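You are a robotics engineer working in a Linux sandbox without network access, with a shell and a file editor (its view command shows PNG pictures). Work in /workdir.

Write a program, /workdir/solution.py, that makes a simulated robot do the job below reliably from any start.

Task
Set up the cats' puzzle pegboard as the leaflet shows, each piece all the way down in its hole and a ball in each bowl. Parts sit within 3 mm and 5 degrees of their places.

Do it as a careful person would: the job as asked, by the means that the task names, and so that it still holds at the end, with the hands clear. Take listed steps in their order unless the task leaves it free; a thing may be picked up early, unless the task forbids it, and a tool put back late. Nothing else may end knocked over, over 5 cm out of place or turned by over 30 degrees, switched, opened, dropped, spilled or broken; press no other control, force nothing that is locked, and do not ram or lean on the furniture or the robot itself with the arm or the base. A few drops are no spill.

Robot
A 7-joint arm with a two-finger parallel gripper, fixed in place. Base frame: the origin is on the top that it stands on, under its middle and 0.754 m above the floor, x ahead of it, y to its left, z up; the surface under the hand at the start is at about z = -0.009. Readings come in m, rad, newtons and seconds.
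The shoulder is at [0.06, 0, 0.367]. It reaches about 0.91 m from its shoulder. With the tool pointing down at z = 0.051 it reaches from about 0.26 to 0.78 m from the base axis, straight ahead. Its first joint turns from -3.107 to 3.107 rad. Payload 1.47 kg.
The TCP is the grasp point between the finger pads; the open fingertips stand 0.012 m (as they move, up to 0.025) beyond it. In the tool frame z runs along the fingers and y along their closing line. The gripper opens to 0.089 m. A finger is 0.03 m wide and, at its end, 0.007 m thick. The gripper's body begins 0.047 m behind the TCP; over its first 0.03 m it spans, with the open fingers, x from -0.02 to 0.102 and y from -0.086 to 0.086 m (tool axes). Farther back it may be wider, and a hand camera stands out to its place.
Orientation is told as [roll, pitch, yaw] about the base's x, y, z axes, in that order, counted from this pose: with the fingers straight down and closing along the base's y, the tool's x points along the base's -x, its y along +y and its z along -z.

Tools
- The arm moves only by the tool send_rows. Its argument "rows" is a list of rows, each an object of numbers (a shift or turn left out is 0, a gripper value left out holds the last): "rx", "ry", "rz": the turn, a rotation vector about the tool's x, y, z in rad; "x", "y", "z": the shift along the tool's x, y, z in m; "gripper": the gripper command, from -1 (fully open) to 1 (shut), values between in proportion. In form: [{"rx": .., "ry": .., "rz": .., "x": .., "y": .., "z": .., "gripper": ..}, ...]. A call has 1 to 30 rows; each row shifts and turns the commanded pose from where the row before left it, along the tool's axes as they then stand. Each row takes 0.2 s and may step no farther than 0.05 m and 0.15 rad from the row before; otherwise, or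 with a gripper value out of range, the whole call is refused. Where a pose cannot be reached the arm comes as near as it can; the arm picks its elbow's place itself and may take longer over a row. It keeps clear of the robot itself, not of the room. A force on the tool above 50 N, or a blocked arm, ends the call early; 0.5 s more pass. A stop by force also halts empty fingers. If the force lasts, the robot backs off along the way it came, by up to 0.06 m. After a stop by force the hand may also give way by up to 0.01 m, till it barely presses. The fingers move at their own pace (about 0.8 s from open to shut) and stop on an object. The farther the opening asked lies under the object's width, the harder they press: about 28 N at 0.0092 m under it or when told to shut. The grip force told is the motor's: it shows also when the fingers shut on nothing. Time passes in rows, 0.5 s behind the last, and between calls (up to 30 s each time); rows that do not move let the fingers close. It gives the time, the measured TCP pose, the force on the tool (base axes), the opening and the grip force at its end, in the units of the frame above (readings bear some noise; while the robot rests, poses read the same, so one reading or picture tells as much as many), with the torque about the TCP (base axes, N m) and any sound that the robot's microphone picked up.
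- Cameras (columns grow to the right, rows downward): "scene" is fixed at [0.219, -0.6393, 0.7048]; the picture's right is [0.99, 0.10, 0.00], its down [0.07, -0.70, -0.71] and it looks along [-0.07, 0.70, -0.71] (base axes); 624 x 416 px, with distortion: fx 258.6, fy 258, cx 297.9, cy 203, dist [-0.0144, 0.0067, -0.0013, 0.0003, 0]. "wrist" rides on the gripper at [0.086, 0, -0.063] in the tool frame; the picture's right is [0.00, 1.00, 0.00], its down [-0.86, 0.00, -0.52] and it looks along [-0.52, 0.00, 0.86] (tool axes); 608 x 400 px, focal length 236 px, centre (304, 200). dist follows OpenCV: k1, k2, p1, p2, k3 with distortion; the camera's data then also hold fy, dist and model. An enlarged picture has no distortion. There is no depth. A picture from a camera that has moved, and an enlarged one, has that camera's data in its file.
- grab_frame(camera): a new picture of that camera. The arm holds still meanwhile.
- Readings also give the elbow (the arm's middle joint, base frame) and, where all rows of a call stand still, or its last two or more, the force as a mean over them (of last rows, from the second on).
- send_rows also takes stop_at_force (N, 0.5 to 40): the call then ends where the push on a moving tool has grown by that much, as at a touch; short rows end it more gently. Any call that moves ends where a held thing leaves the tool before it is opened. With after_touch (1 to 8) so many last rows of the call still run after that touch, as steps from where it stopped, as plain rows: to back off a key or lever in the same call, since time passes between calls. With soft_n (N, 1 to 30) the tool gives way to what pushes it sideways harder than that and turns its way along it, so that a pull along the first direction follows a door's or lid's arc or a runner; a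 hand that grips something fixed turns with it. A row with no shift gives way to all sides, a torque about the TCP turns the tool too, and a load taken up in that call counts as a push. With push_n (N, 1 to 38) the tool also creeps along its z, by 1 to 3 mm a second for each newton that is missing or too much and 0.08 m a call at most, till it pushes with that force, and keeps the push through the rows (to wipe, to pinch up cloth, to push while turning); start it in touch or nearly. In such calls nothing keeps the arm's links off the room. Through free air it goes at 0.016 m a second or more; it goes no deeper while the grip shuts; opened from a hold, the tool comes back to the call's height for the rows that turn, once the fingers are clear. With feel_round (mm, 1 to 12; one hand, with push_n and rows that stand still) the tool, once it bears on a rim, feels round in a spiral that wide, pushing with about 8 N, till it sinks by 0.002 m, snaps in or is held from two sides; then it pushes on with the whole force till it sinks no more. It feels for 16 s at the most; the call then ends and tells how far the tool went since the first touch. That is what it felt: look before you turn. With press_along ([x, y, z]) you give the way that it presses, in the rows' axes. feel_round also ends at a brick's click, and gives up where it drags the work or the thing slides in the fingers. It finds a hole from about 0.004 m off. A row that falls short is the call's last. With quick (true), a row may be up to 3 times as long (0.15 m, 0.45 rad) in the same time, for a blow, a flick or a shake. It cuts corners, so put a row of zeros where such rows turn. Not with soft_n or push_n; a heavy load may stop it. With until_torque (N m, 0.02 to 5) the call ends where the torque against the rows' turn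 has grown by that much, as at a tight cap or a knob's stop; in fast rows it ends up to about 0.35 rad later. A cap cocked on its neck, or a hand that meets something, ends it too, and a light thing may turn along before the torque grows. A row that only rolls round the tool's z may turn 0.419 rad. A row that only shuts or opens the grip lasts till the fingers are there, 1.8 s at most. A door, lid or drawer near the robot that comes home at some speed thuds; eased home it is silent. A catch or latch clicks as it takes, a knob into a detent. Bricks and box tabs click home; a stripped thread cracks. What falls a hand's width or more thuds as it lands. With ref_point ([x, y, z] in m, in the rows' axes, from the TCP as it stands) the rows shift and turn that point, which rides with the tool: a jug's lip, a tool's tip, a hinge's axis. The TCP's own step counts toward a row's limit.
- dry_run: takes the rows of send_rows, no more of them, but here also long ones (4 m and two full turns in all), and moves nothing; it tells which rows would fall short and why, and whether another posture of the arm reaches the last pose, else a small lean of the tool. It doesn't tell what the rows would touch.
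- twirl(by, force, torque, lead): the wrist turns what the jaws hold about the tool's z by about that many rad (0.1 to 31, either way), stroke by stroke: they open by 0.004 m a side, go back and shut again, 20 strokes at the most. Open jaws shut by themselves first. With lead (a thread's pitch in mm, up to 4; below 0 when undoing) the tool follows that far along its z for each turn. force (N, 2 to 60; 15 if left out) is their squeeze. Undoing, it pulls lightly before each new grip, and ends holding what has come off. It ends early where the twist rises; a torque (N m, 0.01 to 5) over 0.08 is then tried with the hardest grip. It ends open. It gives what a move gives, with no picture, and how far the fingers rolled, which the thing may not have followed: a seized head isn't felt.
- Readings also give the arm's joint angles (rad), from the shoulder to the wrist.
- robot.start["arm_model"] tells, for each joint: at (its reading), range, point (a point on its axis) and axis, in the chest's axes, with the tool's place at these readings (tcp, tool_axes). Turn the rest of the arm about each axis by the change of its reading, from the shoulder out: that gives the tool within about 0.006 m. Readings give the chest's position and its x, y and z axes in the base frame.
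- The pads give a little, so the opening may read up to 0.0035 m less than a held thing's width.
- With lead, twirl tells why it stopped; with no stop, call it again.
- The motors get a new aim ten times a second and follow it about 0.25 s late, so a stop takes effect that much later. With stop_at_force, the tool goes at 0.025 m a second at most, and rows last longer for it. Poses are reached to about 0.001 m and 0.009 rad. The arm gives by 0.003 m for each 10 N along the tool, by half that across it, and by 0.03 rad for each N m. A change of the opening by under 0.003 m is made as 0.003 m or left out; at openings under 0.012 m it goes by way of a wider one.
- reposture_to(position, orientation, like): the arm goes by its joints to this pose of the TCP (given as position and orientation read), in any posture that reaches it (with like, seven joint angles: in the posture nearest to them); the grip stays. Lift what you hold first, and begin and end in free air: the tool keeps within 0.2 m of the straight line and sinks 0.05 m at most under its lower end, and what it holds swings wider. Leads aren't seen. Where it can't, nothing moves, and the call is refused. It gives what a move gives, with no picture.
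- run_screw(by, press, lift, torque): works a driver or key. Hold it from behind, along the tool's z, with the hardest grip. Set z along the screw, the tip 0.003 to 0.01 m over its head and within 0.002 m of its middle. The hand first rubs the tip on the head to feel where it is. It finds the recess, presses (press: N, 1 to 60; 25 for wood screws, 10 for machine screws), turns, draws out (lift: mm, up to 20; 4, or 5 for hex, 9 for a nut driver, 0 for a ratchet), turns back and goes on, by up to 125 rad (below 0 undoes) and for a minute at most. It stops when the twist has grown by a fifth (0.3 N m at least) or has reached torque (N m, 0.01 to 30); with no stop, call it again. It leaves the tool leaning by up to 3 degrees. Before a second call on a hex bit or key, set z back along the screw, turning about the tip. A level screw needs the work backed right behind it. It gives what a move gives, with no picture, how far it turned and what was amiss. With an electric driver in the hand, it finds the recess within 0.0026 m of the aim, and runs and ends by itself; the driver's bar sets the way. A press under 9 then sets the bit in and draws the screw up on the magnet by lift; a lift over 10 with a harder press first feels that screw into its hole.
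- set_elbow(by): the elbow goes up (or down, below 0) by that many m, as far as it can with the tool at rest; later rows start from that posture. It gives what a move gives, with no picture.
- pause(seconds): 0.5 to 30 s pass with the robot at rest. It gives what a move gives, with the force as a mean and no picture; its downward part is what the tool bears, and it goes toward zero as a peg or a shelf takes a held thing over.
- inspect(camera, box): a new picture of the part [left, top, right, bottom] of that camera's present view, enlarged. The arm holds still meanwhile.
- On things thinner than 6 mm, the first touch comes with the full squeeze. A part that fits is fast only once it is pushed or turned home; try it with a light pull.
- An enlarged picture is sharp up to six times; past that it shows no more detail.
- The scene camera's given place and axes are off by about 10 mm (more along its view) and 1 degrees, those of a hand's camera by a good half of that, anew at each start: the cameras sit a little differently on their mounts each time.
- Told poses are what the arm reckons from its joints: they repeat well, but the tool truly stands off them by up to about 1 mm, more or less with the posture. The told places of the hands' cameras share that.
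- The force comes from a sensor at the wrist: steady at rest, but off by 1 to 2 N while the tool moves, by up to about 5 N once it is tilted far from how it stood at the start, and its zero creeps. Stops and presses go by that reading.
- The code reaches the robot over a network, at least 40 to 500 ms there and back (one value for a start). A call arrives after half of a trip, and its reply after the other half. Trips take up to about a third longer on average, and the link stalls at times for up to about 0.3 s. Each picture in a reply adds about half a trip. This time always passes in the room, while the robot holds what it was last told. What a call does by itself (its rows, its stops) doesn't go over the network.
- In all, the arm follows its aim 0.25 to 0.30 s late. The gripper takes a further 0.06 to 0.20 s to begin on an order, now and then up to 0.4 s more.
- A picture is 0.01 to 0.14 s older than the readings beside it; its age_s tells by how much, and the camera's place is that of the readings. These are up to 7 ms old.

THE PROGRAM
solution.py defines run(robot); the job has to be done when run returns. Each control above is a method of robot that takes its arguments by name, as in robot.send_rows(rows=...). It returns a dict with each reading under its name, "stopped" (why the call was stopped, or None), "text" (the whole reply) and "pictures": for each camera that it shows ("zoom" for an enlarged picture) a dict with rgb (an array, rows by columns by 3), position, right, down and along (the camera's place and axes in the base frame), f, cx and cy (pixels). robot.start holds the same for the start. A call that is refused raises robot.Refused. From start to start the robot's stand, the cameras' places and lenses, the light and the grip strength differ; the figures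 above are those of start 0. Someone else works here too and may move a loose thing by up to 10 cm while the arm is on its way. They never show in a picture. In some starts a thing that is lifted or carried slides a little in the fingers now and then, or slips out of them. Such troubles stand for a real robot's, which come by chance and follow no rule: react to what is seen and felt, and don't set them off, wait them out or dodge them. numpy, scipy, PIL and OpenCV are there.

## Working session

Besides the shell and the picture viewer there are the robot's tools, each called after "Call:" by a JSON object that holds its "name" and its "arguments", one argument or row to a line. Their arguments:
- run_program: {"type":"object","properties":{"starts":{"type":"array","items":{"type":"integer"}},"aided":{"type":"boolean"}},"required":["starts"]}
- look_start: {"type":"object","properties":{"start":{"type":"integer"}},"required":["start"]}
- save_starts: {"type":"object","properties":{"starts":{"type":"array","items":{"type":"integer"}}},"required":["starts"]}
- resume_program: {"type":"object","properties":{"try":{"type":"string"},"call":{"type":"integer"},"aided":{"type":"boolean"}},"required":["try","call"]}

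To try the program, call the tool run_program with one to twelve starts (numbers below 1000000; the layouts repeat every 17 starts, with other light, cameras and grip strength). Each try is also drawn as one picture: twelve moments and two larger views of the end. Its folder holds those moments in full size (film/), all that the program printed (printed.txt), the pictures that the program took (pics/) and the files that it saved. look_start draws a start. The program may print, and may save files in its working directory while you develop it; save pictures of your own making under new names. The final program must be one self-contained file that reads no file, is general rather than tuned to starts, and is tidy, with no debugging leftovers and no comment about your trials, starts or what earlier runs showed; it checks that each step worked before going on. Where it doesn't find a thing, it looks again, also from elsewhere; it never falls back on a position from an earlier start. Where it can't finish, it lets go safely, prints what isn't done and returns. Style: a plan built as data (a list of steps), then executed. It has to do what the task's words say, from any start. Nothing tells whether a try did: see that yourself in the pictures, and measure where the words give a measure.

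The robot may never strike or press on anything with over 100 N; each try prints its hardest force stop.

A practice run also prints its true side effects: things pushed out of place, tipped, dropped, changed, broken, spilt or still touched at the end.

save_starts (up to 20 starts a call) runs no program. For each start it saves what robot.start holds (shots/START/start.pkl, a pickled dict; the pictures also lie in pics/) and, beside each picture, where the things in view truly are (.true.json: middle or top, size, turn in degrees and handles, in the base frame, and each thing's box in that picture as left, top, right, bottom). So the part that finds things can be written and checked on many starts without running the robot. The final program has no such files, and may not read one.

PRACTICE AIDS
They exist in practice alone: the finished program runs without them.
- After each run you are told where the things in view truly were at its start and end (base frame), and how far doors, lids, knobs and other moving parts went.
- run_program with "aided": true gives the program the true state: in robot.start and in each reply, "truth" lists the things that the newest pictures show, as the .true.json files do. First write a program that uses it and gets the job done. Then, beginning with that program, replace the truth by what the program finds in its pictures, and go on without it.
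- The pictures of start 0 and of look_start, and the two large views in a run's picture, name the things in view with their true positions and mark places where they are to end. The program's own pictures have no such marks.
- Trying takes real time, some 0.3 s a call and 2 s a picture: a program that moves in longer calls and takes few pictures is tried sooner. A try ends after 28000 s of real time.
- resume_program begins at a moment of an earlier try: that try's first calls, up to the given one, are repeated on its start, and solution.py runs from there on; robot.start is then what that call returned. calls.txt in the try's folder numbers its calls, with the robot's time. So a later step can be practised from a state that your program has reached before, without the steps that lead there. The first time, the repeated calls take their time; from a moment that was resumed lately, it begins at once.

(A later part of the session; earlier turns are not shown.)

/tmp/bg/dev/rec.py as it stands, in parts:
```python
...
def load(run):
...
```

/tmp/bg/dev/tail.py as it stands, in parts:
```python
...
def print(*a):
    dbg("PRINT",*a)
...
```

Call:
{"name": "run_program", "arguments": {
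  "starts": [0,1,3,4,6,8,10,12,13,14],
  "aided": true
}}

```text
start 0: the program ran to its end; ended at 715 s after 312 calls; force stops 0; side effects: none; picture: runs/023_start0/film.png
truly, at the start (base frame, m): wavy rib middle [0.549, 0.052, 0.019], turned -132.0 degrees; wavy rib middle [0.176, -0.367, 0.019], turned -132.0 degrees; short cone middle [0.067, -0.189, 0.021], turned -132.0 degrees; short cone middle [0.027, -0.234, 0.021], turned -132.0 degrees; short cone middle [-0.013, -0.278, 0.021], turned -132.0 degrees; paw bowl middle [0.462, 0.059, 0.022], turned -132.0 degrees; paw bowl middle [0.479, 0.146, 0.022], turned -132.0 degrees; paw bowl middle [0.563, 0.173, 0.022], turned -132.0 degrees; arched tunnel middle [0.127, -0.323, 0.029], turned -132.0 degrees; tall cone middle [0.114, -0.231, 0.033], turned -132.0 degrees; tall cone middle [0.074, -0.275, 0.033], turned -132.0 degrees; tall cone middle [0.034, -0.32, 0.033], turned -132.0 degrees; toadstool peg middle [0.404, 0.107, 0.029], turned -132.0 degrees; rattle ball middle [0.379, 0.169, 0.016], turned -132.0 degrees; rattle ball middle [0.42, 0.216, 0.016], turned -132.0 degrees; rattle ball middle [0.461, 0.262, 0.016], turned -132.0 degrees
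truly, at the end (base frame, m): wavy rib middle [0.295, 0.038, 0.024], turned -132.0 degrees; wavy rib middle [0.301, -0.075, 0.024], turned 138.0 degrees; short cone middle [0.067, -0.189, 0.021], turned -132.0 degrees; short cone middle [0.027, -0.233, 0.021], turned -132.0 degrees; short cone middle [-0.013, -0.278, 0.021], turned -132.0 degrees; paw bowl middle [0.462, 0.059, 0.022], turned -132.0 degrees; paw bowl middle [0.479, 0.146, 0.022], turned -132.0 degrees; paw bowl middle [0.563, 0.173, 0.022], turned -132.0 degrees; arched tunnel middle [0.162, -0.112, 0.034], turned -132.0 degrees; tall cone middle [0.114, -0.231, 0.033], turned -132.0 degrees; tall cone middle [0.074, -0.275, 0.033], turned -132.0 degrees; tall cone middle [0.034, -0.32, 0.033], turned -132.0 degrees; toadstool peg middle [0.404, 0.107, 0.029], turned -132.0 degrees; rattle ball middle [0.379, 0.169, 0.016], turned -132.0 degrees; rattle ball middle [0.42, 0.216, 0.016], turned -132.0 degrees; rattle ball middle [0.461, 0.262, 0.016], turned -132.0 degrees
[52] PRINT The arched tunnel: it is not in the fingers.
[225] PRINT The wavy rib: it is not in the fingers.
[278] PRINT The wavy rib: it is not where it was seen.
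[312] PRINT unfilled ['tall cone at column 6, row 5', 'tall cone at column 7, row 4', 'tall cone at column 8, row 5', 'short cone at column 5, row 4', 'short co

start 1: the program ran to its end; ended at 375 s after 200 calls; force stops 0; side effects: none; picture: runs/023_start1/film.png
truly, at the start (base frame, m): wavy rib middle [0.318, -0.738, 0.021], turned 141.0 degrees; wavy rib middle [-0.115, -0.382, 0.021], turned 141.0 degrees; short cone middle [0.058, -0.266, 0.023], turned 141.0 degrees; short cone middle [0.012, -0.228, 0.023], turned 141.0 degrees; short cone middle [-0.034, -0.19, 0.023], turned 141.0 degrees; paw bowl middle [0.322, -0.651, 0.024], turned 141.0 degrees; paw bowl middle [0.409, -0.664, 0.024], turned 141.0 degrees; paw bowl middle [0.44, -0.747, 0.024], turned 141.0 degrees; arched tunnel middle [-0.074, -0.332, 0.031], turned 141.0 degrees; tall cone middle [0.018, -0.315, 0.035], turned 141.0 degrees; tall cone middle [-0.028, -0.277, 0.035], turned 141.0 degrees; tall cone middle [-0.074, -0.239, 0.035], turned 141.0 degrees; toadstool peg middle [0.367, -0.591, 0.031], turned 141.0 degrees; rattle ball middle [0.429, -0.564, 0.017], turned 141.0 degrees; rattle ball middle [0.477, -0.603, 0.017], turned 141.0 degrees; rattle ball middle [0.525, -0.642, 0.017], turned 141.0 degrees
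truly, at the end (base frame, m): wavy rib middle [0.181, -0.495, 0.026], turned 50.0 degrees; wavy rib middle [0.293, -0.484, 0.026], turned 141.0 degrees; short cone middle [0.058, -0.266, 0.023], turned 141.0 degrees; short cone middle [0.012, -0.228, 0.023], turned 141.0 degrees; paw bowl middle [0.322, -0.651, 0.024], turned 141.0 degrees; paw bowl middle [0.41, -0.664, 0.024], turned 141.0 degrees; paw bowl middle [0.44, -0.747, 0.024], turned 141.0 degrees; arched tunnel middle [0.139, -0.357, 0.036], turned 141.0 degrees; tall cone middle [0.018, -0.315, 0.035], turned 141.0 degrees; tall cone middle [-0.028, -0.277, 0.035], turned 141.0 degrees; tall cone middle [-0.074, -0.239, 0.035], turned 141.0 degrees; toadstool peg middle [0.367, -0.591, 0.031], turned 141.0 degrees; rattle ball middle [0.429, -0.564, 0.017], turned 141.0 degrees; rattle ball middle [0.477, -0.603, 0.017], turned 141.0 degrees; rattle ball middle [0.525, -0.642, 0.017], turned 141.0 degrees; puzzle pegboard middle [0.169, -0.478, 0.009], turned 141.0 degrees
[48] PRINT The arched tunnel: it is not in the fingers.
[115] PRINT The wavy rib: it is not in the fingers.
[164] PRINT The wavy rib: it is not where it was seen.
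[200] PRINT unfilled ['tall cone at column 6, row 5', 'tall cone at column 7, row 4', 'tall cone at column 8, row 5', 'short cone at column 5, row 4', 'short co

start 3: the program ran to its end; ended at 621 s after 302 calls; force stops 0; side effects: none; picture: runs/023_start3/film.png
truly, at the start (base frame, m): wavy rib middle [0.383, 0.281, 0.021], turned -91.0 degrees; wavy rib middle [0.376, -0.279, 0.021], turned -91.0 degrees; short cone middle [0.177, -0.216, 0.023], turned -91.0 degrees; short cone middle [0.176, -0.276, 0.023], turned -91.0 degrees; short cone middle [0.175, -0.336, 0.023], turned -91.0 degrees; paw bowl middle [0.312, 0.23, 0.024], turned -91.0 degrees; paw bowl middle [0.268, 0.307, 0.024], turned -91.0 degrees; paw bowl middle [0.314, 0.382, 0.024], turned -91.0 degrees; arched tunnel middle [0.311, -0.278, 0.031], turned -91.0 degrees; tall cone middle [0.24, -0.217, 0.035], turned -91.0 degrees; tall cone middle [0.239, -0.277, 0.035], turned -91.0 degrees; tall cone middle [0.238, -0.337, 0.035], turned -91.0 degrees; toadstool peg middle [0.237, 0.228, 0.031], turned -91.0 degrees; rattle ball middle [0.178, 0.259, 0.017], turned -91.0 degrees; rattle ball middle [0.179, 0.321, 0.017], turned -91.0 degrees; rattle ball middle [0.179, 0.383, 0.017], turned -91.0 degrees
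truly, at the end (base frame, m): wavy rib middle [0.201, 0.103, 0.025], turned 89.0 degrees; wavy rib middle [0.28, 0.023, 0.025], turned -1.0 degrees; short cone middle [0.177, -0.216, 0.023], turned -91.0 degrees; short cone middle [0.176, -0.276, 0.023], turned -91.0 degrees; short cone middle [0.175, -0.336, 0.023], turned -91.0 degrees; paw bowl middle [0.312, 0.23, 0.024], turned -91.0 degrees; paw bowl middle [0.268, 0.307, 0.024], turned -91.0 degrees; paw bowl middle [0.314, 0.382, 0.024], turned -91.0 degrees; arched tunnel middle [0.198, -0.097, 0.035], turned -90.0 degrees; tall cone middle [0.239, -0.217, 0.035], turned -94.0 degrees; tall cone middle [0.239, -0.277, 0.035], turned -91.0 degrees; toadstool peg middle [0.237, 0.228, 0.031], turned -91.0 degrees; rattle ball middle [0.178, 0.259, 0.017], turned -91.0 degrees; rattle ball middle [0.179, 0.321, 0.017], turned -91.0 degrees; rattle ball middle [0.179, 0.383, 0.017], turned -91.0 degrees; puzzle pegboard middle [0.273, 0.002, 0.009], turned -91.0 degrees
[117] PRINT The arched tunnel: it is not in the fingers.
[192] PRINT The wavy rib: it is not in the fingers.
[302] PRINT unfilled ['tall cone at column 6, row 5', 'tall cone at column 7, row 4', 'tall cone at column 8, row 5', 'short cone at column 5, row 4', 'short co

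start 4: the program ran to its end; ended at 452 s after 223 calls; force stops 0; side effects: none; picture: runs/023_start4/film.png
truly, at the start (base frame, m): wavy rib middle [0.742, -0.389, 0.021], turned 175.0 degrees; wavy rib middle [0.184, -0.34, 0.021], turned 175.0 degrees; short cone middle [0.262, -0.146, 0.023], turned 175.0 degrees; short cone middle [0.202, -0.14, 0.023], turned 175.0 degrees; short cone middle [0.142, -0.135, 0.023], turned 175.0 degrees; paw bowl middle [0.696, -0.314, 0.024], turned 175.0 degrees; paw bowl middle [0.776, -0.276, 0.024], turned 175.0 degrees; paw bowl middle [0.848, -0.328, 0.024], turned 175.0 degrees; arched tunnel middle [0.19, -0.275, 0.031], turned 175.0 degrees; tall cone middle [0.256, -0.208, 0.035], turned 175.0 degrees; tall cone middle [0.196, -0.203, 0.035], turned 175.0 degrees; tall cone middle [0.136, -0.198, 0.035], turned 175.0 degrees; toadstool peg middle [0.7, -0.239, 0.031], turned 175.0 degrees; rattle ball middle [0.735, -0.182, 0.017], turned 175.0 degrees; rattle ball middle [0.797, -0.188, 0.017], turned 175.0 degrees; rattle ball middle [0.859, -0.193, 0.017], turned 175.0 degrees
truly, at the end (base frame, m): wavy rib middle [0.492, -0.266, 0.025], turned -95.0 degrees; wavy rib middle [0.579, -0.193, 0.025], turned 175.0 degrees; short cone middle [0.262, -0.146, 0.023], turned 175.0 degrees; short cone middle [0.202, -0.14, 0.023], turned 175.0 degrees; short cone middle [0.142, -0.135, 0.023], turned 175.0 degrees; paw bowl middle [0.697, -0.314, 0.024], turned 175.0 degrees; paw bowl middle [0.776, -0.276, 0.024], turned 175.0 degrees; paw bowl middle [0.848, -0.328, 0.024], turned 175.0 degrees; arched tunnel middle [0.379, -0.176, 0.035], turned 175.0 degrees; tall cone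 middle [0.256, -0.208, 0.035], turned 175.0 degrees; tall cone middle [0.196, -0.203, 0.035], turned 175.0 degrees; tall cone middle [0.137, -0.198, 0.035], turned 175.0 degrees; toadstool peg middle [0.7, -0.239, 0.031], turned 175.0 degrees; rattle ball middle [0.735, -0.182, 0.017], turned 175.0 degrees; rattle ball middle [0.797, -0.188, 0.017], turned 175.0 degrees; rattle ball middle [0.859, -0.193, 0.017], turned 175.0 degrees
[71] PRINT The arched tunnel: it is not in the fingers.
[153] PRINT The wavy rib: it is not in the fingers.
[223] PRINT unfilled ['tall cone at column 6, row 5', 'tall cone at column 7, row 4', 'tall cone at column 8, row 5', 'short cone at column 5, row 4', 'short co

start 6: the program ran to its end; ended at 396 s after 203 calls; force stops 0; side effects: none; picture: runs/023_start6/film.png
truly, at the start (base frame, m): wavy rib middle [0.477, 0.042, 0.02], turned -123.0 degrees; wavy rib middle [0.169, -0.425, 0.02], turned -123.0 degrees; short cone middle [0.035, -0.265, 0.022], turned -123.0 degrees; short cone middle [0.002, -0.315, 0.022], turned -123.0 degrees; short cone middle [-0.031, -0.365, 0.022], turned -123.0 degrees; paw bowl middle [0.39, 0.037, 0.023], turned -123.0 degrees; paw bowl middle [0.395, 0.126, 0.023], turned -123.0 degrees; paw bowl middle [0.474, 0.164, 0.023], turned -123.0 degrees; arched tunnel middle [0.115, -0.389, 0.03], turned -123.0 degrees; tall cone middle [0.088, -0.3, 0.034], turned -123.0 degrees; tall cone middle [0.055, -0.35, 0.034], turned -123.0 degrees; tall cone middle [0.022, -0.4, 0.034], turned -123.0 degrees; toadstool peg middle [0.326, 0.076, 0.03], turned -123.0 degrees; rattle ball middle [0.292, 0.134, 0.016], turned -123.0 degrees; rattle ball middle [0.327, 0.186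, 0.016], turned -123.0 degrees; rattle ball middle [0.361, 0.238, 0.016], turned -123.0 degrees
truly, at the end (base frame, m): wavy rib middle [0.251, -0.12, 0.024], turned 147.0 degrees; wavy rib middle [0.228, -0.009, 0.024], turned 57.0 degrees; short cone middle [0.035, -0.265, 0.022], turned -123.0 degrees; short cone middle [0.002, -0.315, 0.022], turned -123.0 degrees; short cone middle [-0.031, -0.365, 0.022], turned -123.0 degrees; paw bowl middle [0.39, 0.037, 0.023], turned -123.0 degrees; paw bowl middle [0.394, 0.126, 0.023], turned -123.0 degrees; paw bowl middle [0.474, 0.164, 0.023], turned -123.0 degrees; arched tunnel middle [0.106, -0.151, 0.036], turned -131.0 degrees; tall cone middle [0.088, -0.3, 0.034], turned -123.0 degrees; tall cone middle [0.055, -0.35, 0.034], turned -123.0 degrees; tall cone middle [0.021, -0.4, 0.034], turned -123.0 degrees; toadstool peg middle [0.326, 0.076, 0.03], turned -123.0 degrees; rattle ball middle [0.292, 0.134, 0.016], turned -123.0 degrees; rattle ball middle [0.327, 0.186, 0.016], turned -123.0 degrees; rattle ball middle [0.361, 0.238, 0.016], turned -123.0 degrees
[75] PRINT The arched tunnel: it is not in the fingers.
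[98] PRINT FAILED arched tunnel at column 7, row 1
[112] PRINT The wavy rib: it is not in the fingers.
[203] PRINT unfilled ['arched tunnel at column 7, row 1', 'tall cone at column 6, row 5', 'tall cone at column 7, row 4', 'tall cone at column 8, row 5', 'short

start 8: the program ran to its end; ended at 499 s after 250 calls; force stops 0; side effects: none; picture: runs/023_start8/film.png
truly, at the start (base frame, m): wavy rib middle [0.687, -0.458, 0.022], turned 172.0 degrees; wavy rib middle [0.133, -0.377, 0.022], turned 172.0 degrees; short cone middle [0.221, -0.188, 0.024], turned 172.0 degrees; short cone middle [0.162, -0.179, 0.024], turned 172.0 degrees; short cone middle [0.103, -0.17, 0.024], turned 172.0 degrees; paw bowl middle [0.646, -0.381, 0.025], turned 172.0 degrees; paw bowl middle [0.727, -0.348, 0.025], turned 172.0 degrees; paw bowl middle [0.796, -0.403, 0.025], turned 172.0 degrees; arched tunnel middle [0.142, -0.313, 0.032], turned 172.0 degrees; tall cone middle [0.212, -0.25, 0.036], turned 172.0 degrees; tall cone middle [0.153, -0.241, 0.036], turned 172.0 degrees; tall cone middle [0.093, -0.233, 0.036], turned 172.0 degrees; toadstool peg middle [0.654, -0.307, 0.032], turned 172.0 degrees; rattle ball middle [0.692, -0.252, 0.018], turned 172.0 degrees; rattle ball middle [0.753, -0.261, 0.018], turned 172.0 degrees; rattle ball middle [0.815, -0.27, 0.018], turned 172.0 degrees
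truly, at the end (base frame, m): wavy rib middle [0.444, -0.321, 0.026], turned 82.0 degrees; wavy rib middle [0.535, -0.254, 0.026], turned 171.0 degrees; short cone middle [0.221, -0.188, 0.024], turned 172.0 degrees; short cone middle [0.162, -0.179, 0.024], turned 172.0 degrees; short cone middle [0.103, -0.17, 0.024], turned 172.0 degrees; paw bowl middle [0.172, -0.382, 0.025], turned -154.0 degrees; paw bowl middle [0.727, -0.348, 0.025], turned 172.0 degrees; paw bowl middle [0.796, -0.403, 0.025], turned 172.0 degrees; arched tunnel middle [0.337, -0.225, 0.036], turned 172.0 degrees; tall cone middle [0.212, -0.25, 0.036], turned 172.0 degrees; tall cone middle [0.153, -0.241, 0.036], turned 172.0 degrees; tall cone middle [0.093, -0.233, 0.036], turned 172.0 degrees; toadstool peg middle [0.654, -0.307, 0.032], turned 172.0 degrees; rattle ball middle [0.692, -0.252, 0.018], turned 172.0 degrees; rattle ball middle [0.753, -0.261, 0.018], turned 172.0 degrees; rattle ball middle [0.815, -0.27, 0.018], turned 172.0 degrees
[86] PRINT The arched tunnel: it is not in the fingers.
[153] PRINT The wavy rib: it is not in the fingers.
[250] PRINT unfilled ['tall cone at column 6, row 5', 'tall cone at column 7, row 4', 'tall cone at column 8, row 5', 'short cone at column 5, row 4', 'short co

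start 10: the program ran to its end; ended at 1016 s after 473 calls; force stops 0; side effects: none; picture: runs/023_start10/film.png
truly, at the start (base frame, m): wavy rib middle [0.355, 0.215, 0.02], turned -86.0 degrees; wavy rib middle [0.392, -0.344, 0.02], turned -86.0 degrees; short cone middle [0.188, -0.297, 0.022], turned -86.0 degrees; short cone middle [0.192, -0.357, 0.022], turned -86.0 degrees; short cone middle [0.196, -0.417, 0.022], turned -86.0 degrees; paw bowl middle [0.289, 0.158, 0.023], turned -86.0 degrees; paw bowl middle [0.239, 0.231, 0.023], turned -86.0 degrees; paw bowl middle [0.279, 0.31, 0.023], turned -86.0 degrees; arched tunnel middle [0.327, -0.348, 0.03], turned -86.0 degrees; tall cone middle [0.251, -0.293, 0.034], turned -86.0 degrees; tall cone middle [0.255, -0.353, 0.034], turned -86.0 degrees; tall cone middle [0.259, -0.413, 0.034], turned -86.0 degrees; toadstool peg middle [0.214, 0.15, 0.03], turned -86.0 degrees; rattle ball middle [0.152, 0.176, 0.017], turned -86.0 degrees; rattle ball middle [0.148, 0.238, 0.017], turned -86.0 degrees; rattle ball middle [0.144, 0.3, 0.017], turned -86.0 degrees
truly, at the end (base frame, m): wavy rib middle [0.273, -0.051, 0.025], turned -176.0 degrees; wavy rib middle [0.187, 0.023, 0.025], turned 94.0 degrees; short cone middle [0.184, -0.301, 0.027], turned -85.0 degrees; short cone middle [0.192, -0.357, 0.022], turned -86.0 degrees; short cone middle [0.196, -0.417, 0.022], turned -86.0 degrees; paw bowl middle [0.289, 0.158, 0.023], turned -86.0 degrees; paw bowl middle [0.239, 0.231, 0.023], turned -86.0 degrees; paw bowl middle [0.279, 0.31, 0.023], turned -86.0 degrees; arched tunnel middle [0.2, -0.176, 0.035], turned 94.0 degrees; tall cone middle [0.252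, -0.293, 0.034], turned -90.0 degrees; tall cone middle [0.255, -0.353, 0.034], turned -86.0 degrees; tall cone middle [0.259, -0.413, 0.034], turned -86.0 degrees; toadstool peg middle [0.214, 0.15, 0.03], turned -86.0 degrees; rattle ball middle [0.152, 0.176, 0.017], turned -86.0 degrees; rattle ball middle [0.148, 0.238, 0.017], turned -86.0 degrees; rattle ball middle [0.144, 0.3, 0.017], turned -86.0 degrees
[115] PRINT The arched tunnel: it is not in the fingers.
[258] PRINT The arched tunnel: the fingers met something on their way to it.
[407] PRINT The wavy rib: it is not in the fingers.
[473] PRINT unfilled ['tall cone at column 6, row 5', 'tall cone at column 7, row 4', 'tall cone at column 8, row 5', 'short cone at column 5, row 4', 'short co

start 12: the program ran to its end; ended at 1514 s after 785 calls; force stops 0; side effects: none; picture: runs/023_start12/film.png
truly, at the start (base frame, m): wavy rib middle [0.408, 0.253, 0.023], turned -97.0 degrees; wavy rib middle [0.34, -0.303, 0.023], turned -97.0 degrees; short cone middle [0.149, -0.219, 0.025], turned -97.0 degrees; short cone middle [0.142, -0.279, 0.025], turned -97.0 degrees; short cone middle [0.135, -0.339, 0.025], turned -97.0 degrees; paw bowl middle [0.332, 0.21, 0.026], turned -97.0 degrees; paw bowl middle [0.296, 0.291, 0.026], turned -97.0 degrees; paw bowl middle [0.35, 0.361, 0.026], turned -97.0 degrees; arched tunnel middle [0.276, -0.295, 0.033], turned -97.0 degrees; tall cone middle [0.212, -0.227, 0.037], turned -97.0 degrees; tall cone middle [0.204, -0.287, 0.037], turned -97.0 degrees; tall cone middle [0.197, -0.346, 0.037], turned -97.0 degrees; toadstool peg middle [0.257, 0.216, 0.033], turned -97.0 degrees; rattle ball middle [0.201, 0.253, 0.019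], turned -97.0 degrees; rattle ball middle [0.209, 0.314, 0.019], turned -97.0 degrees; rattle ball middle [0.216, 0.376, 0.019], turned -97.0 degrees
truly, at the end (base frame, m): wavy rib middle [0.277, 0.007, 0.027], turned 173.0 degrees; wavy rib middle [0.207, 0.096, 0.027], turned -97.0 degrees; short cone middle [0.149, -0.219, 0.025], turned -97.0 degrees; short cone middle [0.142, -0.279, 0.025], turned -97.0 degrees; short cone middle [0.135, -0.339, 0.025], turned -97.0 degrees; paw bowl middle [0.332, 0.21, 0.026], turned -97.0 degrees; paw bowl middle [0.296, 0.291, 0.026], turned -97.0 degrees; arched tunnel middle [0.32, -0.222, 0.028], turned -8.0 degrees; tall cone middle [0.212, -0.227, 0.037], turned -97.0 degrees; tall cone middle [0.204, -0.287, 0.037], turned -97.0 degrees; tall cone middle [0.197, -0.346, 0.037], turned -97.0 degrees; toadstool peg middle [0.257, 0.216, 0.033], turned -97.0 degrees; rattle ball middle [0.201, 0.253, 0.019], turned -97.0 degrees; rattle ball middle [0.209, 0.314, 0.019], turned -97.0 degrees; rattle ball middle [0.216, 0.376, 0.019], turned -97.0 degrees; puzzle pegboard middle [0.268, -0.012, 0.011], turned -97.0 degrees
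[596] PRINT The wavy rib: it is not in the fingers.
[629] PRINT The wavy rib: it is not in the fingers.
[694] PRINT The wavy rib: it is not in the fingers.
[785] PRINT unfilled ['arched tunnel at column 7, row 1', 'tall cone at column 6, row 5', 'tall cone at column 7, row 4', 'tall cone at column 8, row 5', 'short

start 13: the program ran to its end; ended at 876 s after 582 calls; force stops 0; side effects: none; picture: runs/023_start13/film.png
truly, at the start (base frame, m): wavy rib middle [0.415, -0.669, 0.02], turned 150.0 degrees; wavy rib middle [-0.069, -0.387, 0.02], turned 150.0 degrees; short cone middle [0.083, -0.244, 0.022], turned 150.0 degrees; short cone middle [0.032, -0.214, 0.022], turned 150.0 degrees; short cone middle [-0.02, -0.184, 0.022], turned 150.0 degrees; paw bowl middle [0.405, -0.582, 0.023], turned 150.0 degrees; paw bowl middle [0.493, -0.581, 0.023], turned 150.0 degrees; paw bowl middle [0.536, -0.659, 0.023], turned 150.0 degrees; arched tunnel middle [-0.036, -0.33, 0.03], turned 150.0 degrees; tall cone middle [0.052, -0.298, 0.034], turned 150.0 degrees; tall cone middle [0.0, -0.268, 0.034], turned 150.0 degrees; tall cone middle [-0.052, -0.238, 0.034], turned 150.0 degrees; toadstool peg middle [0.44, -0.516, 0.03], turned 150.0 degrees; rattle ball middle [0.496, -0.479, 0.016], turned 150.0 degrees; rattle ball middle [0.55, -0.51, 0.016], turned 150.0 degrees; rattle ball middle [0.603, -0.541, 0.016], turned 150.0 degrees
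truly, at the end (base frame, m): wavy rib middle [0.241, -0.451, 0.024], turned 59.0 degrees; wavy rib middle [0.35, -0.422, 0.024], turned -30.0 degrees; short cone middle [0.084, -0.244, 0.022], turned 150.0 degrees; short cone middle [0.032, -0.214, 0.022], turned 150.0 degrees; short cone middle [-0.02, -0.183, 0.022], turned 150.0 degrees; paw bowl middle [0.405, -0.582, 0.023], turned 150.0 degrees; paw bowl middle [0.493, -0.581, 0.023], turned 150.0 degrees; paw bowl middle [0.536, -0.659, 0.023], turned 150.0 degrees; arched tunnel middle [0.2, -0.361, 0.036], turned -179.0 degrees; tall cone middle [0.052, -0.298, 0.034], turned 150.0 degrees; tall cone middle [0.0, -0.268, 0.034], turned 150.0 degrees; tall cone middle [-0.052, -0.238, 0.034], turned 150.0 degrees; toadstool peg middle [0.44, -0.516, 0.03], turned 150.0 degrees; rattle ball middle [0.496, -0.479, 0.016], turned 150.0 degrees; rattle ball middle [0.55, -0.51, 0.016], turned 150.0 degrees; rattle ball middle [0.603, -0.541, 0.016], turned 150.0 degrees
[98] PRINT The arched tunnel: it is not in the fingers.
[495] PRINT FAILED arched tunnel at column 7, row 1
[513] PRINT The wavy rib: it is not in the fingers.
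[582] PRINT unfilled ['arched tunnel at column 7, row 1', 'tall cone at column 6, row 5', 'tall cone at column 7, row 4', 'tall cone at column 8, row 5', 'short

start 14: the program ran to its end; ended at 814 s after 362 calls; force stops 0; side effects: none; picture: runs/023_start14/film.png
truly, at the start (base frame, m): wavy rib middle [0.428, 0.208, 0.021], turned -102.0 degrees; wavy rib middle [0.311, -0.339, 0.021], turned -102.0 degrees; short cone middle [0.128, -0.239, 0.023], turned -102.0 degrees; short cone middle [0.116, -0.297, 0.023], turned -102.0 degrees; short cone middle [0.103, -0.356, 0.023], turned -102.0 degrees; paw bowl middle [0.349, 0.172, 0.024], turned -102.0 degrees; paw bowl middle [0.321, 0.256, 0.024], turned -102.0 degrees; paw bowl middle [0.381, 0.321, 0.024], turned -102.0 degrees; arched tunnel middle [0.248, -0.326, 0.031], turned -102.0 degrees; tall cone middle [0.19, -0.252, 0.035], turned -102.0 degrees; tall cone middle [0.177, -0.311, 0.035], turned -102.0 degrees; tall cone middle [0.165, -0.369, 0.035], turned -102.0 degrees; toadstool peg middle [0.275, 0.185, 0.031], turned -102.0 degrees; rattle ball middle [0.223, 0.227, 0.017], turned -102.0 degrees; rattle ball middle [0.236, 0.287, 0.017], turned -102.0 degrees; rattle ball middle [0.249, 0.348, 0.017], turned -102.0 degrees
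truly, at the end (base frame, m): wavy rib middle [0.277, -0.025, 0.025], turned 168.0 degrees; wavy rib middle [0.215, 0.07, 0.025], turned 78.0 degrees; short cone middle [0.128, -0.239, 0.023], turned -102.0 degrees; short cone middle [0.116, -0.297, 0.023], turned -102.0 degrees; short cone middle [0.103, -0.356, 0.023], turned -102.0 degrees; paw bowl middle [0.349, 0.172, 0.024], turned -102.0 degrees; paw bowl middle [0.321, 0.256, 0.024], turned -102.0 degrees; paw bowl middle [0.381, 0.321, 0.024], turned -102.0 degrees; arched tunnel middle [0.337, -0.306, 0.02], turned 80.0 degrees; tall cone middle [0.19, -0.252, 0.035], turned -102.0 degrees; tall cone middle [0.177, -0.311, 0.035], turned -102.0 degrees; tall cone middle [0.165, -0.369, 0.035], turned -102.0 degrees; toadstool peg middle [0.275, 0.185, 0.031], turned -102.0 degrees; rattle ball middle [0.223, 0.227, 0.017], turned -102.0 degrees; rattle ball middle [0.236, 0.287, 0.017], turned -102.0 degrees; puzzle pegboard middle [0.266, -0.043, 0.009], turned -102.0 degrees
[133] PRINT The arched tunnel: it is not where it was seen.
[191] PRINT The wavy rib: it is not where it was seen.
[246] PRINT The wavy rib: it is not in the fingers.
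[362] PRINT unfilled ['arched tunnel at column 7, row 1', 'tall cone at column 6, row 5', 'tall cone at column 7, row 4', 'tall cone at column 8, row 5', 'short
```

```bash
cd /workdir && f(){ grep -vE "calibrate|dry|refused|any|>>" runs/023_start$1/log.txt | cut -c1-190; }; echo 6; f 6 | sed -n 1,32p; echo 14; f 14 | sed -n 1,45p
```

```text
6
[11] leaflet 16 473.304
[38] transfer arched tunnel cost [0.07 0.02 0.01] pick [-1.43  0.39  0.06  0.12  0.13 -0.72] drop [-1.25  0.19  0.07  0.14  0.11 -0.9 ]
[43] measure arched tunnel 0.98 [0.3 0.2 0. ] 0.001 h -1.2 | err [ 0.4 -0.2  0.3] tilt 0/0
[45] gripped 0.0396 0.04 27.8 [-0.03 -0.08 -0.16] [-0.3  0.4 -0.9]
[49] DROPPED arched tunnel 5 20
[49] setback it is not in the fingers
[49] forget arched tunnel [ 0.132 -0.319  0.109]
[51] PRINT The arched tunnel: it is not in the fingers.
[57] found arched tunnel False | err [0.7 1.  1.3] tilt 0/0
[58] transfer arched tunnel cost [0.07 0.02 0.01] pick [-1.38  0.36  0.06  0.12  0.12 -0.78] drop [-1.25  0.19  0.07  0.14  0.11 -0.9 ]
[63] measure arched tunnel 0.98 [-0.5 -1.2  0. ] 0.012 h -1.0 | err [ 0.2 -0.3  1.3] tilt 0/0
[65] gripped 0.0401 0.04 27.6 [-0.02  0.27  0.36] [-0.3 -0.2 -0.2]
[70] sight [-1.2 -0.1 -1.4] [-0.1 -0.2 -0.4] 0.99 | err [ 1.   1.1 -0.3] tilt 0/0
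[72]    at [-0.9 -0.8 11.7  0. ] [ 0.2 -0.5  0.3]
[73] setback it is not in the fingers
[73] forget arched tunnel [ 0.121 -0.164  0.025]
[75] PRINT The arched tunnel: it is not in the fingers.
[96] found arched tunnel [0.86 0.83 0.82 0.75] | err [ 0.6  0.4 -0.2] tilt 90/90
[98] PRINT FAILED arched tunnel at column 7, row 1
[99] transfer wavy rib cost [0.37 0.02 0.01] pick [-1.31  0.44  0.05  0.12  0.13 -0.75] drop [-0.07  0.17  0.05 -0.16  0.07  1.15]
[104] measure wavy rib 0.93 [-0.3 -0.2  0. ] 0.003 h 0.5 | err [ 0.  -0.3  0.1] tilt 0/0
[106] gripped 0.018 0.0183 28.1 [ 0.28 -0.58  0.1 ] [-0.2 -0.6  0.2]
[110] DROPPED wavy rib 26 56
[110] setback it is not in the fingers
[110] forget wavy rib [ 0.253 -0.2    0.055]
[112] PRINT The wavy rib: it is not in the fingers.
[132] found wavy rib [0.94 0.94 0.94 0.92] | err [ 0.5  0.1 -0. ] tilt 90/90
[133] transfer wavy rib cost [3.   0.15 0.54] pick [-0.75  0.29  0.05 -0.07  0.78  0.09] drop [-1.22  0.37  0.07  0.63  0.47  2.2 ]
[138] measure wavy rib 0.96 [-0.6 -0.2 -0. ] 0.005 h 0.1 | err [-0.2 -0.   0.2] tilt 90/90
[142] gripped 0.0281 0.028 28.0 [-0.23  0.36 -0.43] [-0.1 -0.6  0.5]
[148] sight [-0.4 -1.7  0.1] [ 0.5  0.2 -2.8] 0.97 | err [0.5 0.9 0.9] tilt 90/90
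[155] measure wavy rib 0.96 [-1.9 -0.7  0. ] 0.002 h -0.4 | err [-0.5 -0.6  1. ] tilt 90/90
14
[17] leaflet 16 473.304
[71] transfer arched tunnel cost [0.75 0.01 0.31] pick [-1.1   0.4   0.06  0.    0.   -0.68] drop [-0.98  0.19  0.06  0.    0.   -0.81]
[76] measure arched tunnel 0.98 [ 0.1 -0.1  0. ] 0.003 h -0.8 | err [-0.4 -0.3  0.2] tilt 0/0
[78] gripped 0.04 0.04 23.6 [0.03 0.16 0.18] [ 0.1  0.5 -0.5]
[82] DROPPED arched tunnel 4 20
[82] setback it is not in the fingers
[82] forget arched tunnel [ 0.234 -0.272  0.109]
[84] PRINT The arched tunnel: it is not in the fingers.
[107] found arched tunnel [0.94 0.92 0.9  0.88] | err [ 0.5 -0.5  0.4] tilt 74/74
[110] transfer wavy rib cost [0.77 0.26 0.02] pick [-0.99  0.44  0.05  0.    0.   -0.72] drop [-0.51  0.31  0.05  0.    0.   -1.2 ]
[115] measure wavy rib 0.94 [ 1.1 -0.   0. ] 0.003 h 0.4 | err [-0.  -0.2 -0. ] tilt 0/0
[117] gripped 0.0185 0.0181 23.6 [-1.    0.07  0.25] [-0.4 -0.1 -1.1]
[122] sight [-0.3 -0.1 -0.3] [-0.4 -0.4  0.7] 0.94 | err [-0.   0.4 -0.4] tilt 0/0
[124]    at [0.6 0.1 0.5 0. ] [-0.5  0.2  0.4]
[124]    at [0.6 0.1 0.5 0. ] [-0.5  0.2  0.4]
[128] measure wavy rib 0.97 [ 0.4 -0.4  0. ] 0.0 h -1.1 | err [ 0.2 -0.4 -0. ] tilt 0/0
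[128] rests [ 0.2 -0.2 -0. ] board [ 0.2 -0.2  0. ]
[129] transfer arched tunnel cost [3.   0.11 1.36] pick [-0.93  0.39  0.05  0.19 -0.21 -0.85] drop [-0.79  0.34  0.06  0.77  0.51  0.58]
[133] measure arched tunnel 0.96 [-1.1 -0.7  4.4] 0.279 h -1.9 | err [-0.4 -1.3  1.6] tilt 90/90
[133] PRINT The arched tunnel: it is not where it was seen.
[138] transfer arched tunnel cost [3.   0.36 1.36] pick [-0.92  0.39  0.04  0.01  0.   -0.85] drop [-0.79  0.34  0.06  0.77  0.51  0.58]
[143] measure arched tunnel 0.95 [0.6 0.4 0.1] 0.006 h -1.6 | err [ 0.2 -0.9  1.5] tilt 90/90
[145] gripped 0.0095 0.0095 23.7 [-0.6   0.54  0.52] [0.1 0.2 0.7]
[150] sight [ 0.9 -2.7  0.3] [ 0.1 -0.3  0.4] 0.83 | err [-1.   1.1 -0.8] tilt 37/37
[150] holes 3
[157] measure arched tunnel 0.94 [ 1.4 -4.   0.4] 0.022 h -2.4 | err [ 0.7 -2.2  1.2] tilt 36/36
[158] transfer arched tunnel cost [0.84 0.67 0.23] pick [-0.79  0.31  0.06 -0.42 -0.49  0.65] drop [-0.96  0.19  0.07  0.13  0.12  2.32]
[163] measure arched tunnel 0.95 [-0.1  2.9  0.5] 0.029 h -2.2 | err [1.4 0.5 1.7] tilt 36/36
[165] gripped 0.04 0.04 23.9 [-0.77 -0.52  1.12] [-0.3 -0.4  0.2]
[170] sight [-0.9  0.7 -3.4] [ 0.7 -3.8  0.3] 0.96 | err [-0.6 -1.3 -1. ] tilt 4/2
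[173] short 6.6 0.006 None
[173]    at [-0.2 -0.2  5.8  0. ] [0.8 2.3 0.2]
[176] sight [ 3.  -0.1 14.5] [-0.4 -1.9 -0.1] 0.87 | err [-0.5  0.2 -0.4] tilt 2/0
[176]    at [-0.4 -1.8  0.5  0. ] [-0.26  0.93  3.9 ]
[178] short 45.3 0.0 None
[179] short 45.3 0.0 None
[180] short 45.3 0.0 None
[181] short 45.3 0.0 None
[183] measure arched tunnel 0.98 [-0.3  0.1  0. ] 0.002 h -0.7 | err [-0.3  0.5  0.2] tilt 0/0
[183] rests [ 0.  -0.3  0.1] board [-0.4  0.4 -0.1]
[184] short 354.0 0.0 None
[185] transfer wavy rib cost [0.37 0.02 0.01] pick [-0.4   0.3   0.05  0.17  0.05 -1.3 ] drop [ 0.41  0.17  0.05 -0.15  0.09  1.04]
[191] measure wavy rib 0.0 [ 4.5 -2.4  3.4] 0.043 h 3.4 | err [ 4.5 -3.5  1.3] tilt 0/3
[191] forget wavy rib [ 0.338 -0.12   0.025]
[191] PRINT The wavy rib: it is not where it was seen.
```

```bash
cd /workdir && grep -E "^\[(17[0-9]|18[0-9]|19[0-1])\]" runs/023_start14/log.txt | grep -v calibrate | cut -c1-330;  f(){ grep -vE "calibrate|dry|refused|any|>>" runs/023_start$1/log.txt | cut -c1-170; }; f 14 | sed -n 46,100p
```

```text
[170] sight [-0.9  0.7 -3.4] [ 0.7 -3.8  0.3] 0.96 | err [-0.6 -1.3 -1. ] tilt 4/2
[173] short 6.6 0.006 None
[173]    at [-0.2 -0.2  5.8  0. ] [0.8 2.3 0.2]
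[174] >> 355.1 ["out of reach, approached as far as the arm can: row 1, 3 (row 1: the arm would meet the robot's body; short by", 'the tool went since the first touch: [-0.0005, 0.0001, -0.0107]']
[176] sight [ 3.  -0.1 14.5] [-0.4 -1.9 -0.1] 0.87 | err [-0.5  0.2 -0.4] tilt 2/0
[176]    at [-0.4 -1.8  0.5  0. ] [-0.26  0.93  3.9 ]
[178] >> 358.6 ['out of reach, approached as far as the arm can: row 1 (row 1: joint 4 at its end (1 is at the shoulder); short']
[178] short 45.3 0.0 None
[179] >> 359.5 ['out of reach, approached as far as the arm can: row 1 (row 1: joint 4 at its end (1 is at the shoulder); short']
[179] short 45.3 0.0 None
[180] >> 360.5 ['out of reach, approached as far as the arm can: row 1 (row 1: joint 4 at its end (1 is at the shoulder); short']
[180] short 45.3 0.0 None
[181] >> 361.4 ['out of reach, approached as far as the arm can: row 1 (row 1: joint 4 at its end (1 is at the shoulder); short']
[181] short 45.3 0.0 None
[183] measure arched tunnel 0.98 [-0.3  0.1  0. ] 0.002 h -0.7 | err [-0.3  0.5  0.2] tilt 0/0
[183] rests [ 0.  -0.3  0.1] board [-0.4  0.4 -0.1]
[184] >> 363.5 ['out of reach, approached as far as the arm can: row 1 (row 1: joint 4 at its end (1 is at the shoulder); short']
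[184] short 354.0 0.0 None
[185] transfer wavy rib cost [0.37 0.02 0.01] pick [-0.4   0.3   0.05  0.17  0.05 -1.3 ] drop [ 0.41  0.17  0.05 -0.15  0.09  1.04]
[191] measure wavy rib 0.0 [ 4.5 -2.4  3.4] 0.043 h 3.4 | err [ 4.5 -3.5  1.3] tilt 0/3
[191] forget wavy rib [ 0.338 -0.12   0.025]
[191] PRINT The wavy rib: it is not where it was seen.
[197] forget arched tunnel [ 0.173 -0.126  0.035]
[218] found wavy rib [0.97 0.93 0.92 0.88] | err [0.  0.1 0.3] tilt 0/0
[230] found arched tunnel [0.85 0.83 0.77 0.77] | err [ 0.2  0.4 -0.2] tilt 91/90
[233] transfer wavy rib cost [0.4  0.02 0.01] pick [-0.42  0.3   0.05  0.16  0.07 -1.17] drop [ 0.45  0.17  0.05 -0.16  0.08  1.1 ]
[238] measure wavy rib 0.95 [-0.1  0.1  0. ] 0.004 h -0.1 | err [-0.1  0.2 -0. ] tilt 0/0
[240] gripped 0.0168 0.0162 24.0 [ 1.52  0.68 -0.04] [ 0.2 -0.1 -0.1]
[244] DROPPED wavy rib 26 56
[244] setback it is not in the fingers
[244] forget wavy rib [0.328 0.05  0.06 ]
[246] PRINT The wavy rib: it is not in the fingers.
[266] found wavy rib [0.95 0.95 0.94 0.82] | err [ 0.1  0.2 -0.2] tilt 91/90
[267] transfer wavy rib cost [3.   0.15 0.54] pick [ 0.22  0.31  0.05  0.33  0.71 -0.46] drop [-0.82  0.35  0.07  0.64  0.45  2.18]
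[272] measure wavy rib 0.96 [-0.4  0.1 -0.7] 0.017 h 0.0 | err [-0.3  0.3  0. ] tilt 90/90
[274] gripped 0.028 0.028 23.9 [ 0.5   1.15 -0.47] [-0.5  0.5 -1. ]
[280] sight [-0.2 -0.1  0.2] [ 0.   0.1 -0.4] 0.97 | err [-0.5  0.2 -0.5] tilt 90/89
[287] measure wavy rib 0.96 [-1.7 -1.8 -0. ] 0.004 h -0.5 | err [-0.8 -0.7  0.9] tilt 90/90
[288] transfer wavy rib cost [1.43 0.4  0.56] pick [-0.81  0.32  0.06  0.43 -0.66 -2.54] drop [ 0.49  0.18  0.05 -0.61  0.5  -2.26]
[293] measure wavy rib 0.91 [-0.9  0.2 -0.1] 0.01 h -0.7 | err [-1.7 -0.4  0.9] tilt 89/90
[296] gripped 0.0196 0.0198 23.8 [-0.72  0.16  0.52] [-0.3  0.3 -0.3]
[302] sight [ 0.7  0.2 -2.5] [ 1.3 -3.3 -1.8] 0.93 | err [ 0.6 -0.5 -0.6] tilt 3/4
[305]    at [-0.2  0.4 11.2  0. ] [-0.4 -0.2 -0.4]
[308] sight [-0.3  0.2  0.8] [ 0.6 -0.2 -0.9] 0.93 | err [ 0.2 -0.5 -0.1] tilt 1/1
[308]    at [ 0.  -0.3  0.   0. ] [-1.29  0.79  6.8 ]
[310] short 5.1 0.011 None
[313] measure wavy rib 0.89 [ 0.4 -0.1  0. ] 0.004 h 0.4 | err [ 0.1 -0.2 -0. ] tilt 0/0
[313] rests [ 0.2 -0.1  0.3] board [ 0.2 -0.  -0.3]
[316] transfer arched tunnel cost [3.   0.01 0.05] pick [-0.05  0.23  0.06  0.   -0.01  0.01] drop [-0.92  0.43  0.04 -0.01  0.   -2.26]
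[320] measure arched tunnel 0.95 [-1.3 -0.2 -1.9] 0.031 h -2.6 | err [-1.1 -0.2 -1.3] tilt 90/90
[322] gripped 0.0132 0.0127 23.7 [ 0.13  0.56 -0.17] [ 0.   0.  -0.8]
[328] sight [-0.2 -1.2  0.5] [0.5 0.8 0.9] 0.83 | err [ 0.8 -0.2 -1.8] tilt 90/91
[335] measure arched tunnel 0.94 [-1.6 -1.4 -2.9] 0.027 h -2.9 | err [ 0.7  0.2 -0.9] tilt 89/90
[336] transfer wavy rib cost [0.29 0.02 0.01] pick [0.53 0.43 0.05 0.   0.   0.9 ] drop [-0.11  0.23  0.05  0.    0.   -0.03]
[342] measure wavy rib 0.94 [ 0.8 -0.4  0. ] 0.001 h 0.2 | err [ 0.8  0.4 -0. ] tilt 0/0
[344] gripped 0.0185 0.0181 23.6 [ 0.17 -0.21 -0.53] [ 0.1  0.1 -0.8]
[349] sight [-0.5 -0.1 -0.7] [-0.   0.2  1.4] 0.9 | err [-0.5  0.4  0.2] tilt 0/0
[351]    at [ 0.4  0.5 10.3  0. ] [-0.2  0.8  0.6]
[354] sight [-0.  -0.1  0.1] [-0.8  0.8  0. ] 0.88 | err [-0.7 -0.4 -0.3] tilt 1/0
[354]    at [-0.3 -0.6 -0.1  0. ] [-1.38  0.95  5.11]
[358] measure wavy rib 0.96 [ 0.3 -0.7  0. ] 0.002 h -0.3 | err [-0.5 -0.7 -0. ] tilt 0/0
[358] rests [ 0.2 -0.4 -0.2] board [ 0.  -0.3  0.2]
[362] PRINT unfilled ['arched tunnel at column 7, row 1', 'tall cone at column 6, row 5', 'tall cone at column 7, row 4', 'tall cone at column 8, row 5', 'short cone at c
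[362] real 1396 cpu 265
```

View /workdir/runs/023_start14/film.png

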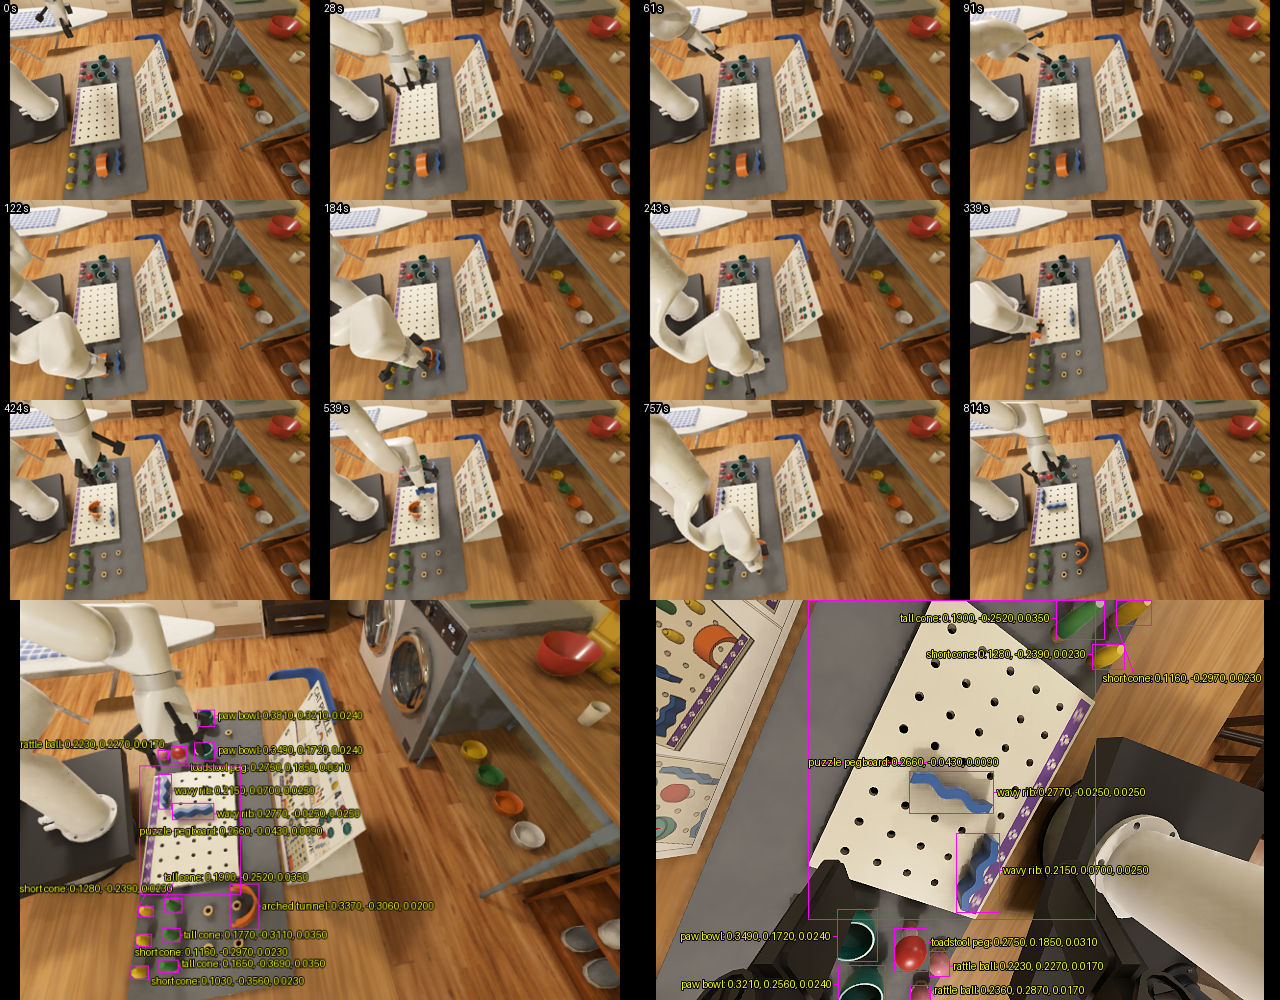

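```bash
cd /workdir && cat dev/tl.py; python - <<'E'
import pickle,numpy as np
np.set_printoptions(suppress=True,precision=4,linewidth=200)
s,R=pickle.load(open('runs/023_start14/rec.pkl','rb'))
for i in range(166,182):
    n,k,r=R[i]
    if n in('send_rows',):
        rows=k['rows']; tot=np.sum([[x.get(a,0) for a in('x','y','z','rx','ry','rz')] for x in rows],axis=0)
        print(i+1,n,len(rows),tot,{a:b for a,b in k.items() if a not in('rows','press_along')},r['position'],r['orientation'],r['joint angles'],r['wrist_force'])
        print('     ',[l for l in r['text'].split('\n') if 'reach' in l])
E
```

```text
"""tl.py run from to : log lines merged with changes of the truth"""
import sys,glob,pickle,re,numpy as np
run=glob.glob('runs/'+sys.argv[1])[0]; a,b=(int(sys.argv[2]),int(sys.argv[3])) if len(sys.argv)>3 else (0,9999)
start,calls=pickle.load(open(run+'/rec.pkl','rb'))
ev=[]; last={}
for i,r in enumerate([start]+[c[2] for c in calls]):
    if isinstance(r,dict) and r.get('pictures') and r.get('truth'):
        for t in r['truth']:
            c=np.array(t['centre']); L=last.setdefault(t['name'],[])
            d=[np.linalg.norm(c-o) for o in L]
            if not d or min(d)>0.0015:
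                if i: ev.append((i,0,f"   T {t['name']} {c.round(4).tolist()} yaw {t.get('yaw')} tilt {t.get('tilt')}"))
                L.append(c)
prev=None
for l in open(run+'/log.txt'):
    m=re.match(r'\[(\d+)\]',l)
    if m: prev=int(m[1])
    if 'out of reach, approached as far as the arm can: row 1\'' in l: continue
    ev.append((prev,1,l.rstrip()[:190]))
for i,_,l in sorted(ev,key=lambda e:e[:2]):
    if a<=i<=b: print(l)
168 send_rows 21 [-0.0549 -0.0808 -0.0281  0.5741  0.4083 -1.5251] {} [0.1666, -0.1536, 0.0949] [-0.003, 0.168, -1.782] [-0.463, -0.267, -0.768, 3.121, -0.265, 0.37, -2.302] [-0.2, 0.9, -0.1]
      []
171 send_rows 2 [ 0.0032 -0.0002  0.0041 -0.0135 -0.0659  0.0024] {'stop_at_force': 6} [0.1673, -0.1497, 0.0916] [0.016, 0.101, -1.781] [-0.379, -0.298, -0.97, 3.156, -0.663, 0.305, -2.03] [-0.5, 0.8, -0.1]
      []
172 send_rows 1 [ 0.0008  0.0002 -0.0002  0.      0.      0.    ] {'stop_at_force': 6} [0.1677, -0.149, 0.0917] [0.016, 0.101, -1.781] [-0.379, -0.3, -0.965, 3.157, -0.66, 0.305, -2.028] [-0.2, 1.0, 0.1]
      []
173 send_rows 11 [-0.0017 -0.0002  0.0158  0.      0.      0.    ] {'stop_at_force': 5} [0.1674, -0.1494, 0.0826] [0.017, 0.106, -1.78] [-0.269, -0.208, -1.042, 3.154, -0.574, 0.213, -2.086] [0.8, 2.3, 0.2]
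      []
174 send_rows 3 [0. 0. 0. 0. 0. 0.] {'push_n': 8, 'feel_round': 2} [0.1675, -0.1506, 0.0644] [0.003, 0.038, -1.785] [1.408, -0.03, -2.529, 3.176, -0.312, -0.033, -2.164] [0.3, 0.4, -0.2]
      ["out of reach, approached as far as the arm can: row 1, 3 (row 1: the arm would meet the robot's body; short by 0.0 m and 0.0 rad)"]
177 send_rows 4 [0. 0. 0. 0. 0. 0.] {} [0.1675, -0.1506, 0.0644] [0.003, 0.038, -1.785] [1.408, -0.03, -2.529, 3.176, -0.312, -0.033, -2.164] [-0.2, 0.6, 0.1]
      []
178 send_rows 4 [ 0.0009  0.0001 -0.0453  0.      0.      0.    ] {} [0.1675, -0.1506, 0.0644] [0.003, 0.038, -1.785] [1.408, -0.03, -2.529, 3.176, -0.312, -0.033, -2.164] [-0.3, 0.6, 0.1]
      ['out of reach, approached as far as the arm can: row 1 (row 1: joint 4 at its end (1 is at the shoulder); short by 0.011 m and 0.0 rad)']
179 send_rows 4 [ 0.0009  0.0001 -0.0453  0.      0.      0.    ] {} [0.1675, -0.1506, 0.0644] [0.003, 0.038, -1.785] [1.408, -0.03, -2.529, 3.176, -0.312, -0.033, -2.164] [-0.4, 0.6, 0.0]
      ['out of reach, approached as far as the arm can: row 1 (row 1: joint 4 at its end (1 is at the shoulder); short by 0.011 m and 0.0 rad)']
180 send_rows 4 [ 0.0009  0.0001 -0.0453  0.      0.      0.    ] {} [0.1675, -0.1506, 0.0644] [0.003, 0.038, -1.785] [1.408, -0.03, -2.529, 3.176, -0.312, -0.033, -2.164] [-0.3, 0.8, 0.0]
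      ['out of reach, approached as far as the arm can: row 1 (row 1: joint 4 at its end (1 is at the shoulder); short by 0.011 m and 0.0 rad)']
181 send_rows 4 [ 0.0009  0.0001 -0.0453  0.      0.      0.    ] {} [0.1675, -0.1506, 0.0644] [0.003, 0.038, -1.785] [1.408, -0.03, -2.529, 3.176, -0.312, -0.033, -2.164] [-0.3, 0.9, -0.2]
      ['out of reach, approached as far as the arm can: row 1 (row 1: joint 4 at its end (1 is at the shoulder); short by 0.011 m and 0.0 rad)']
```

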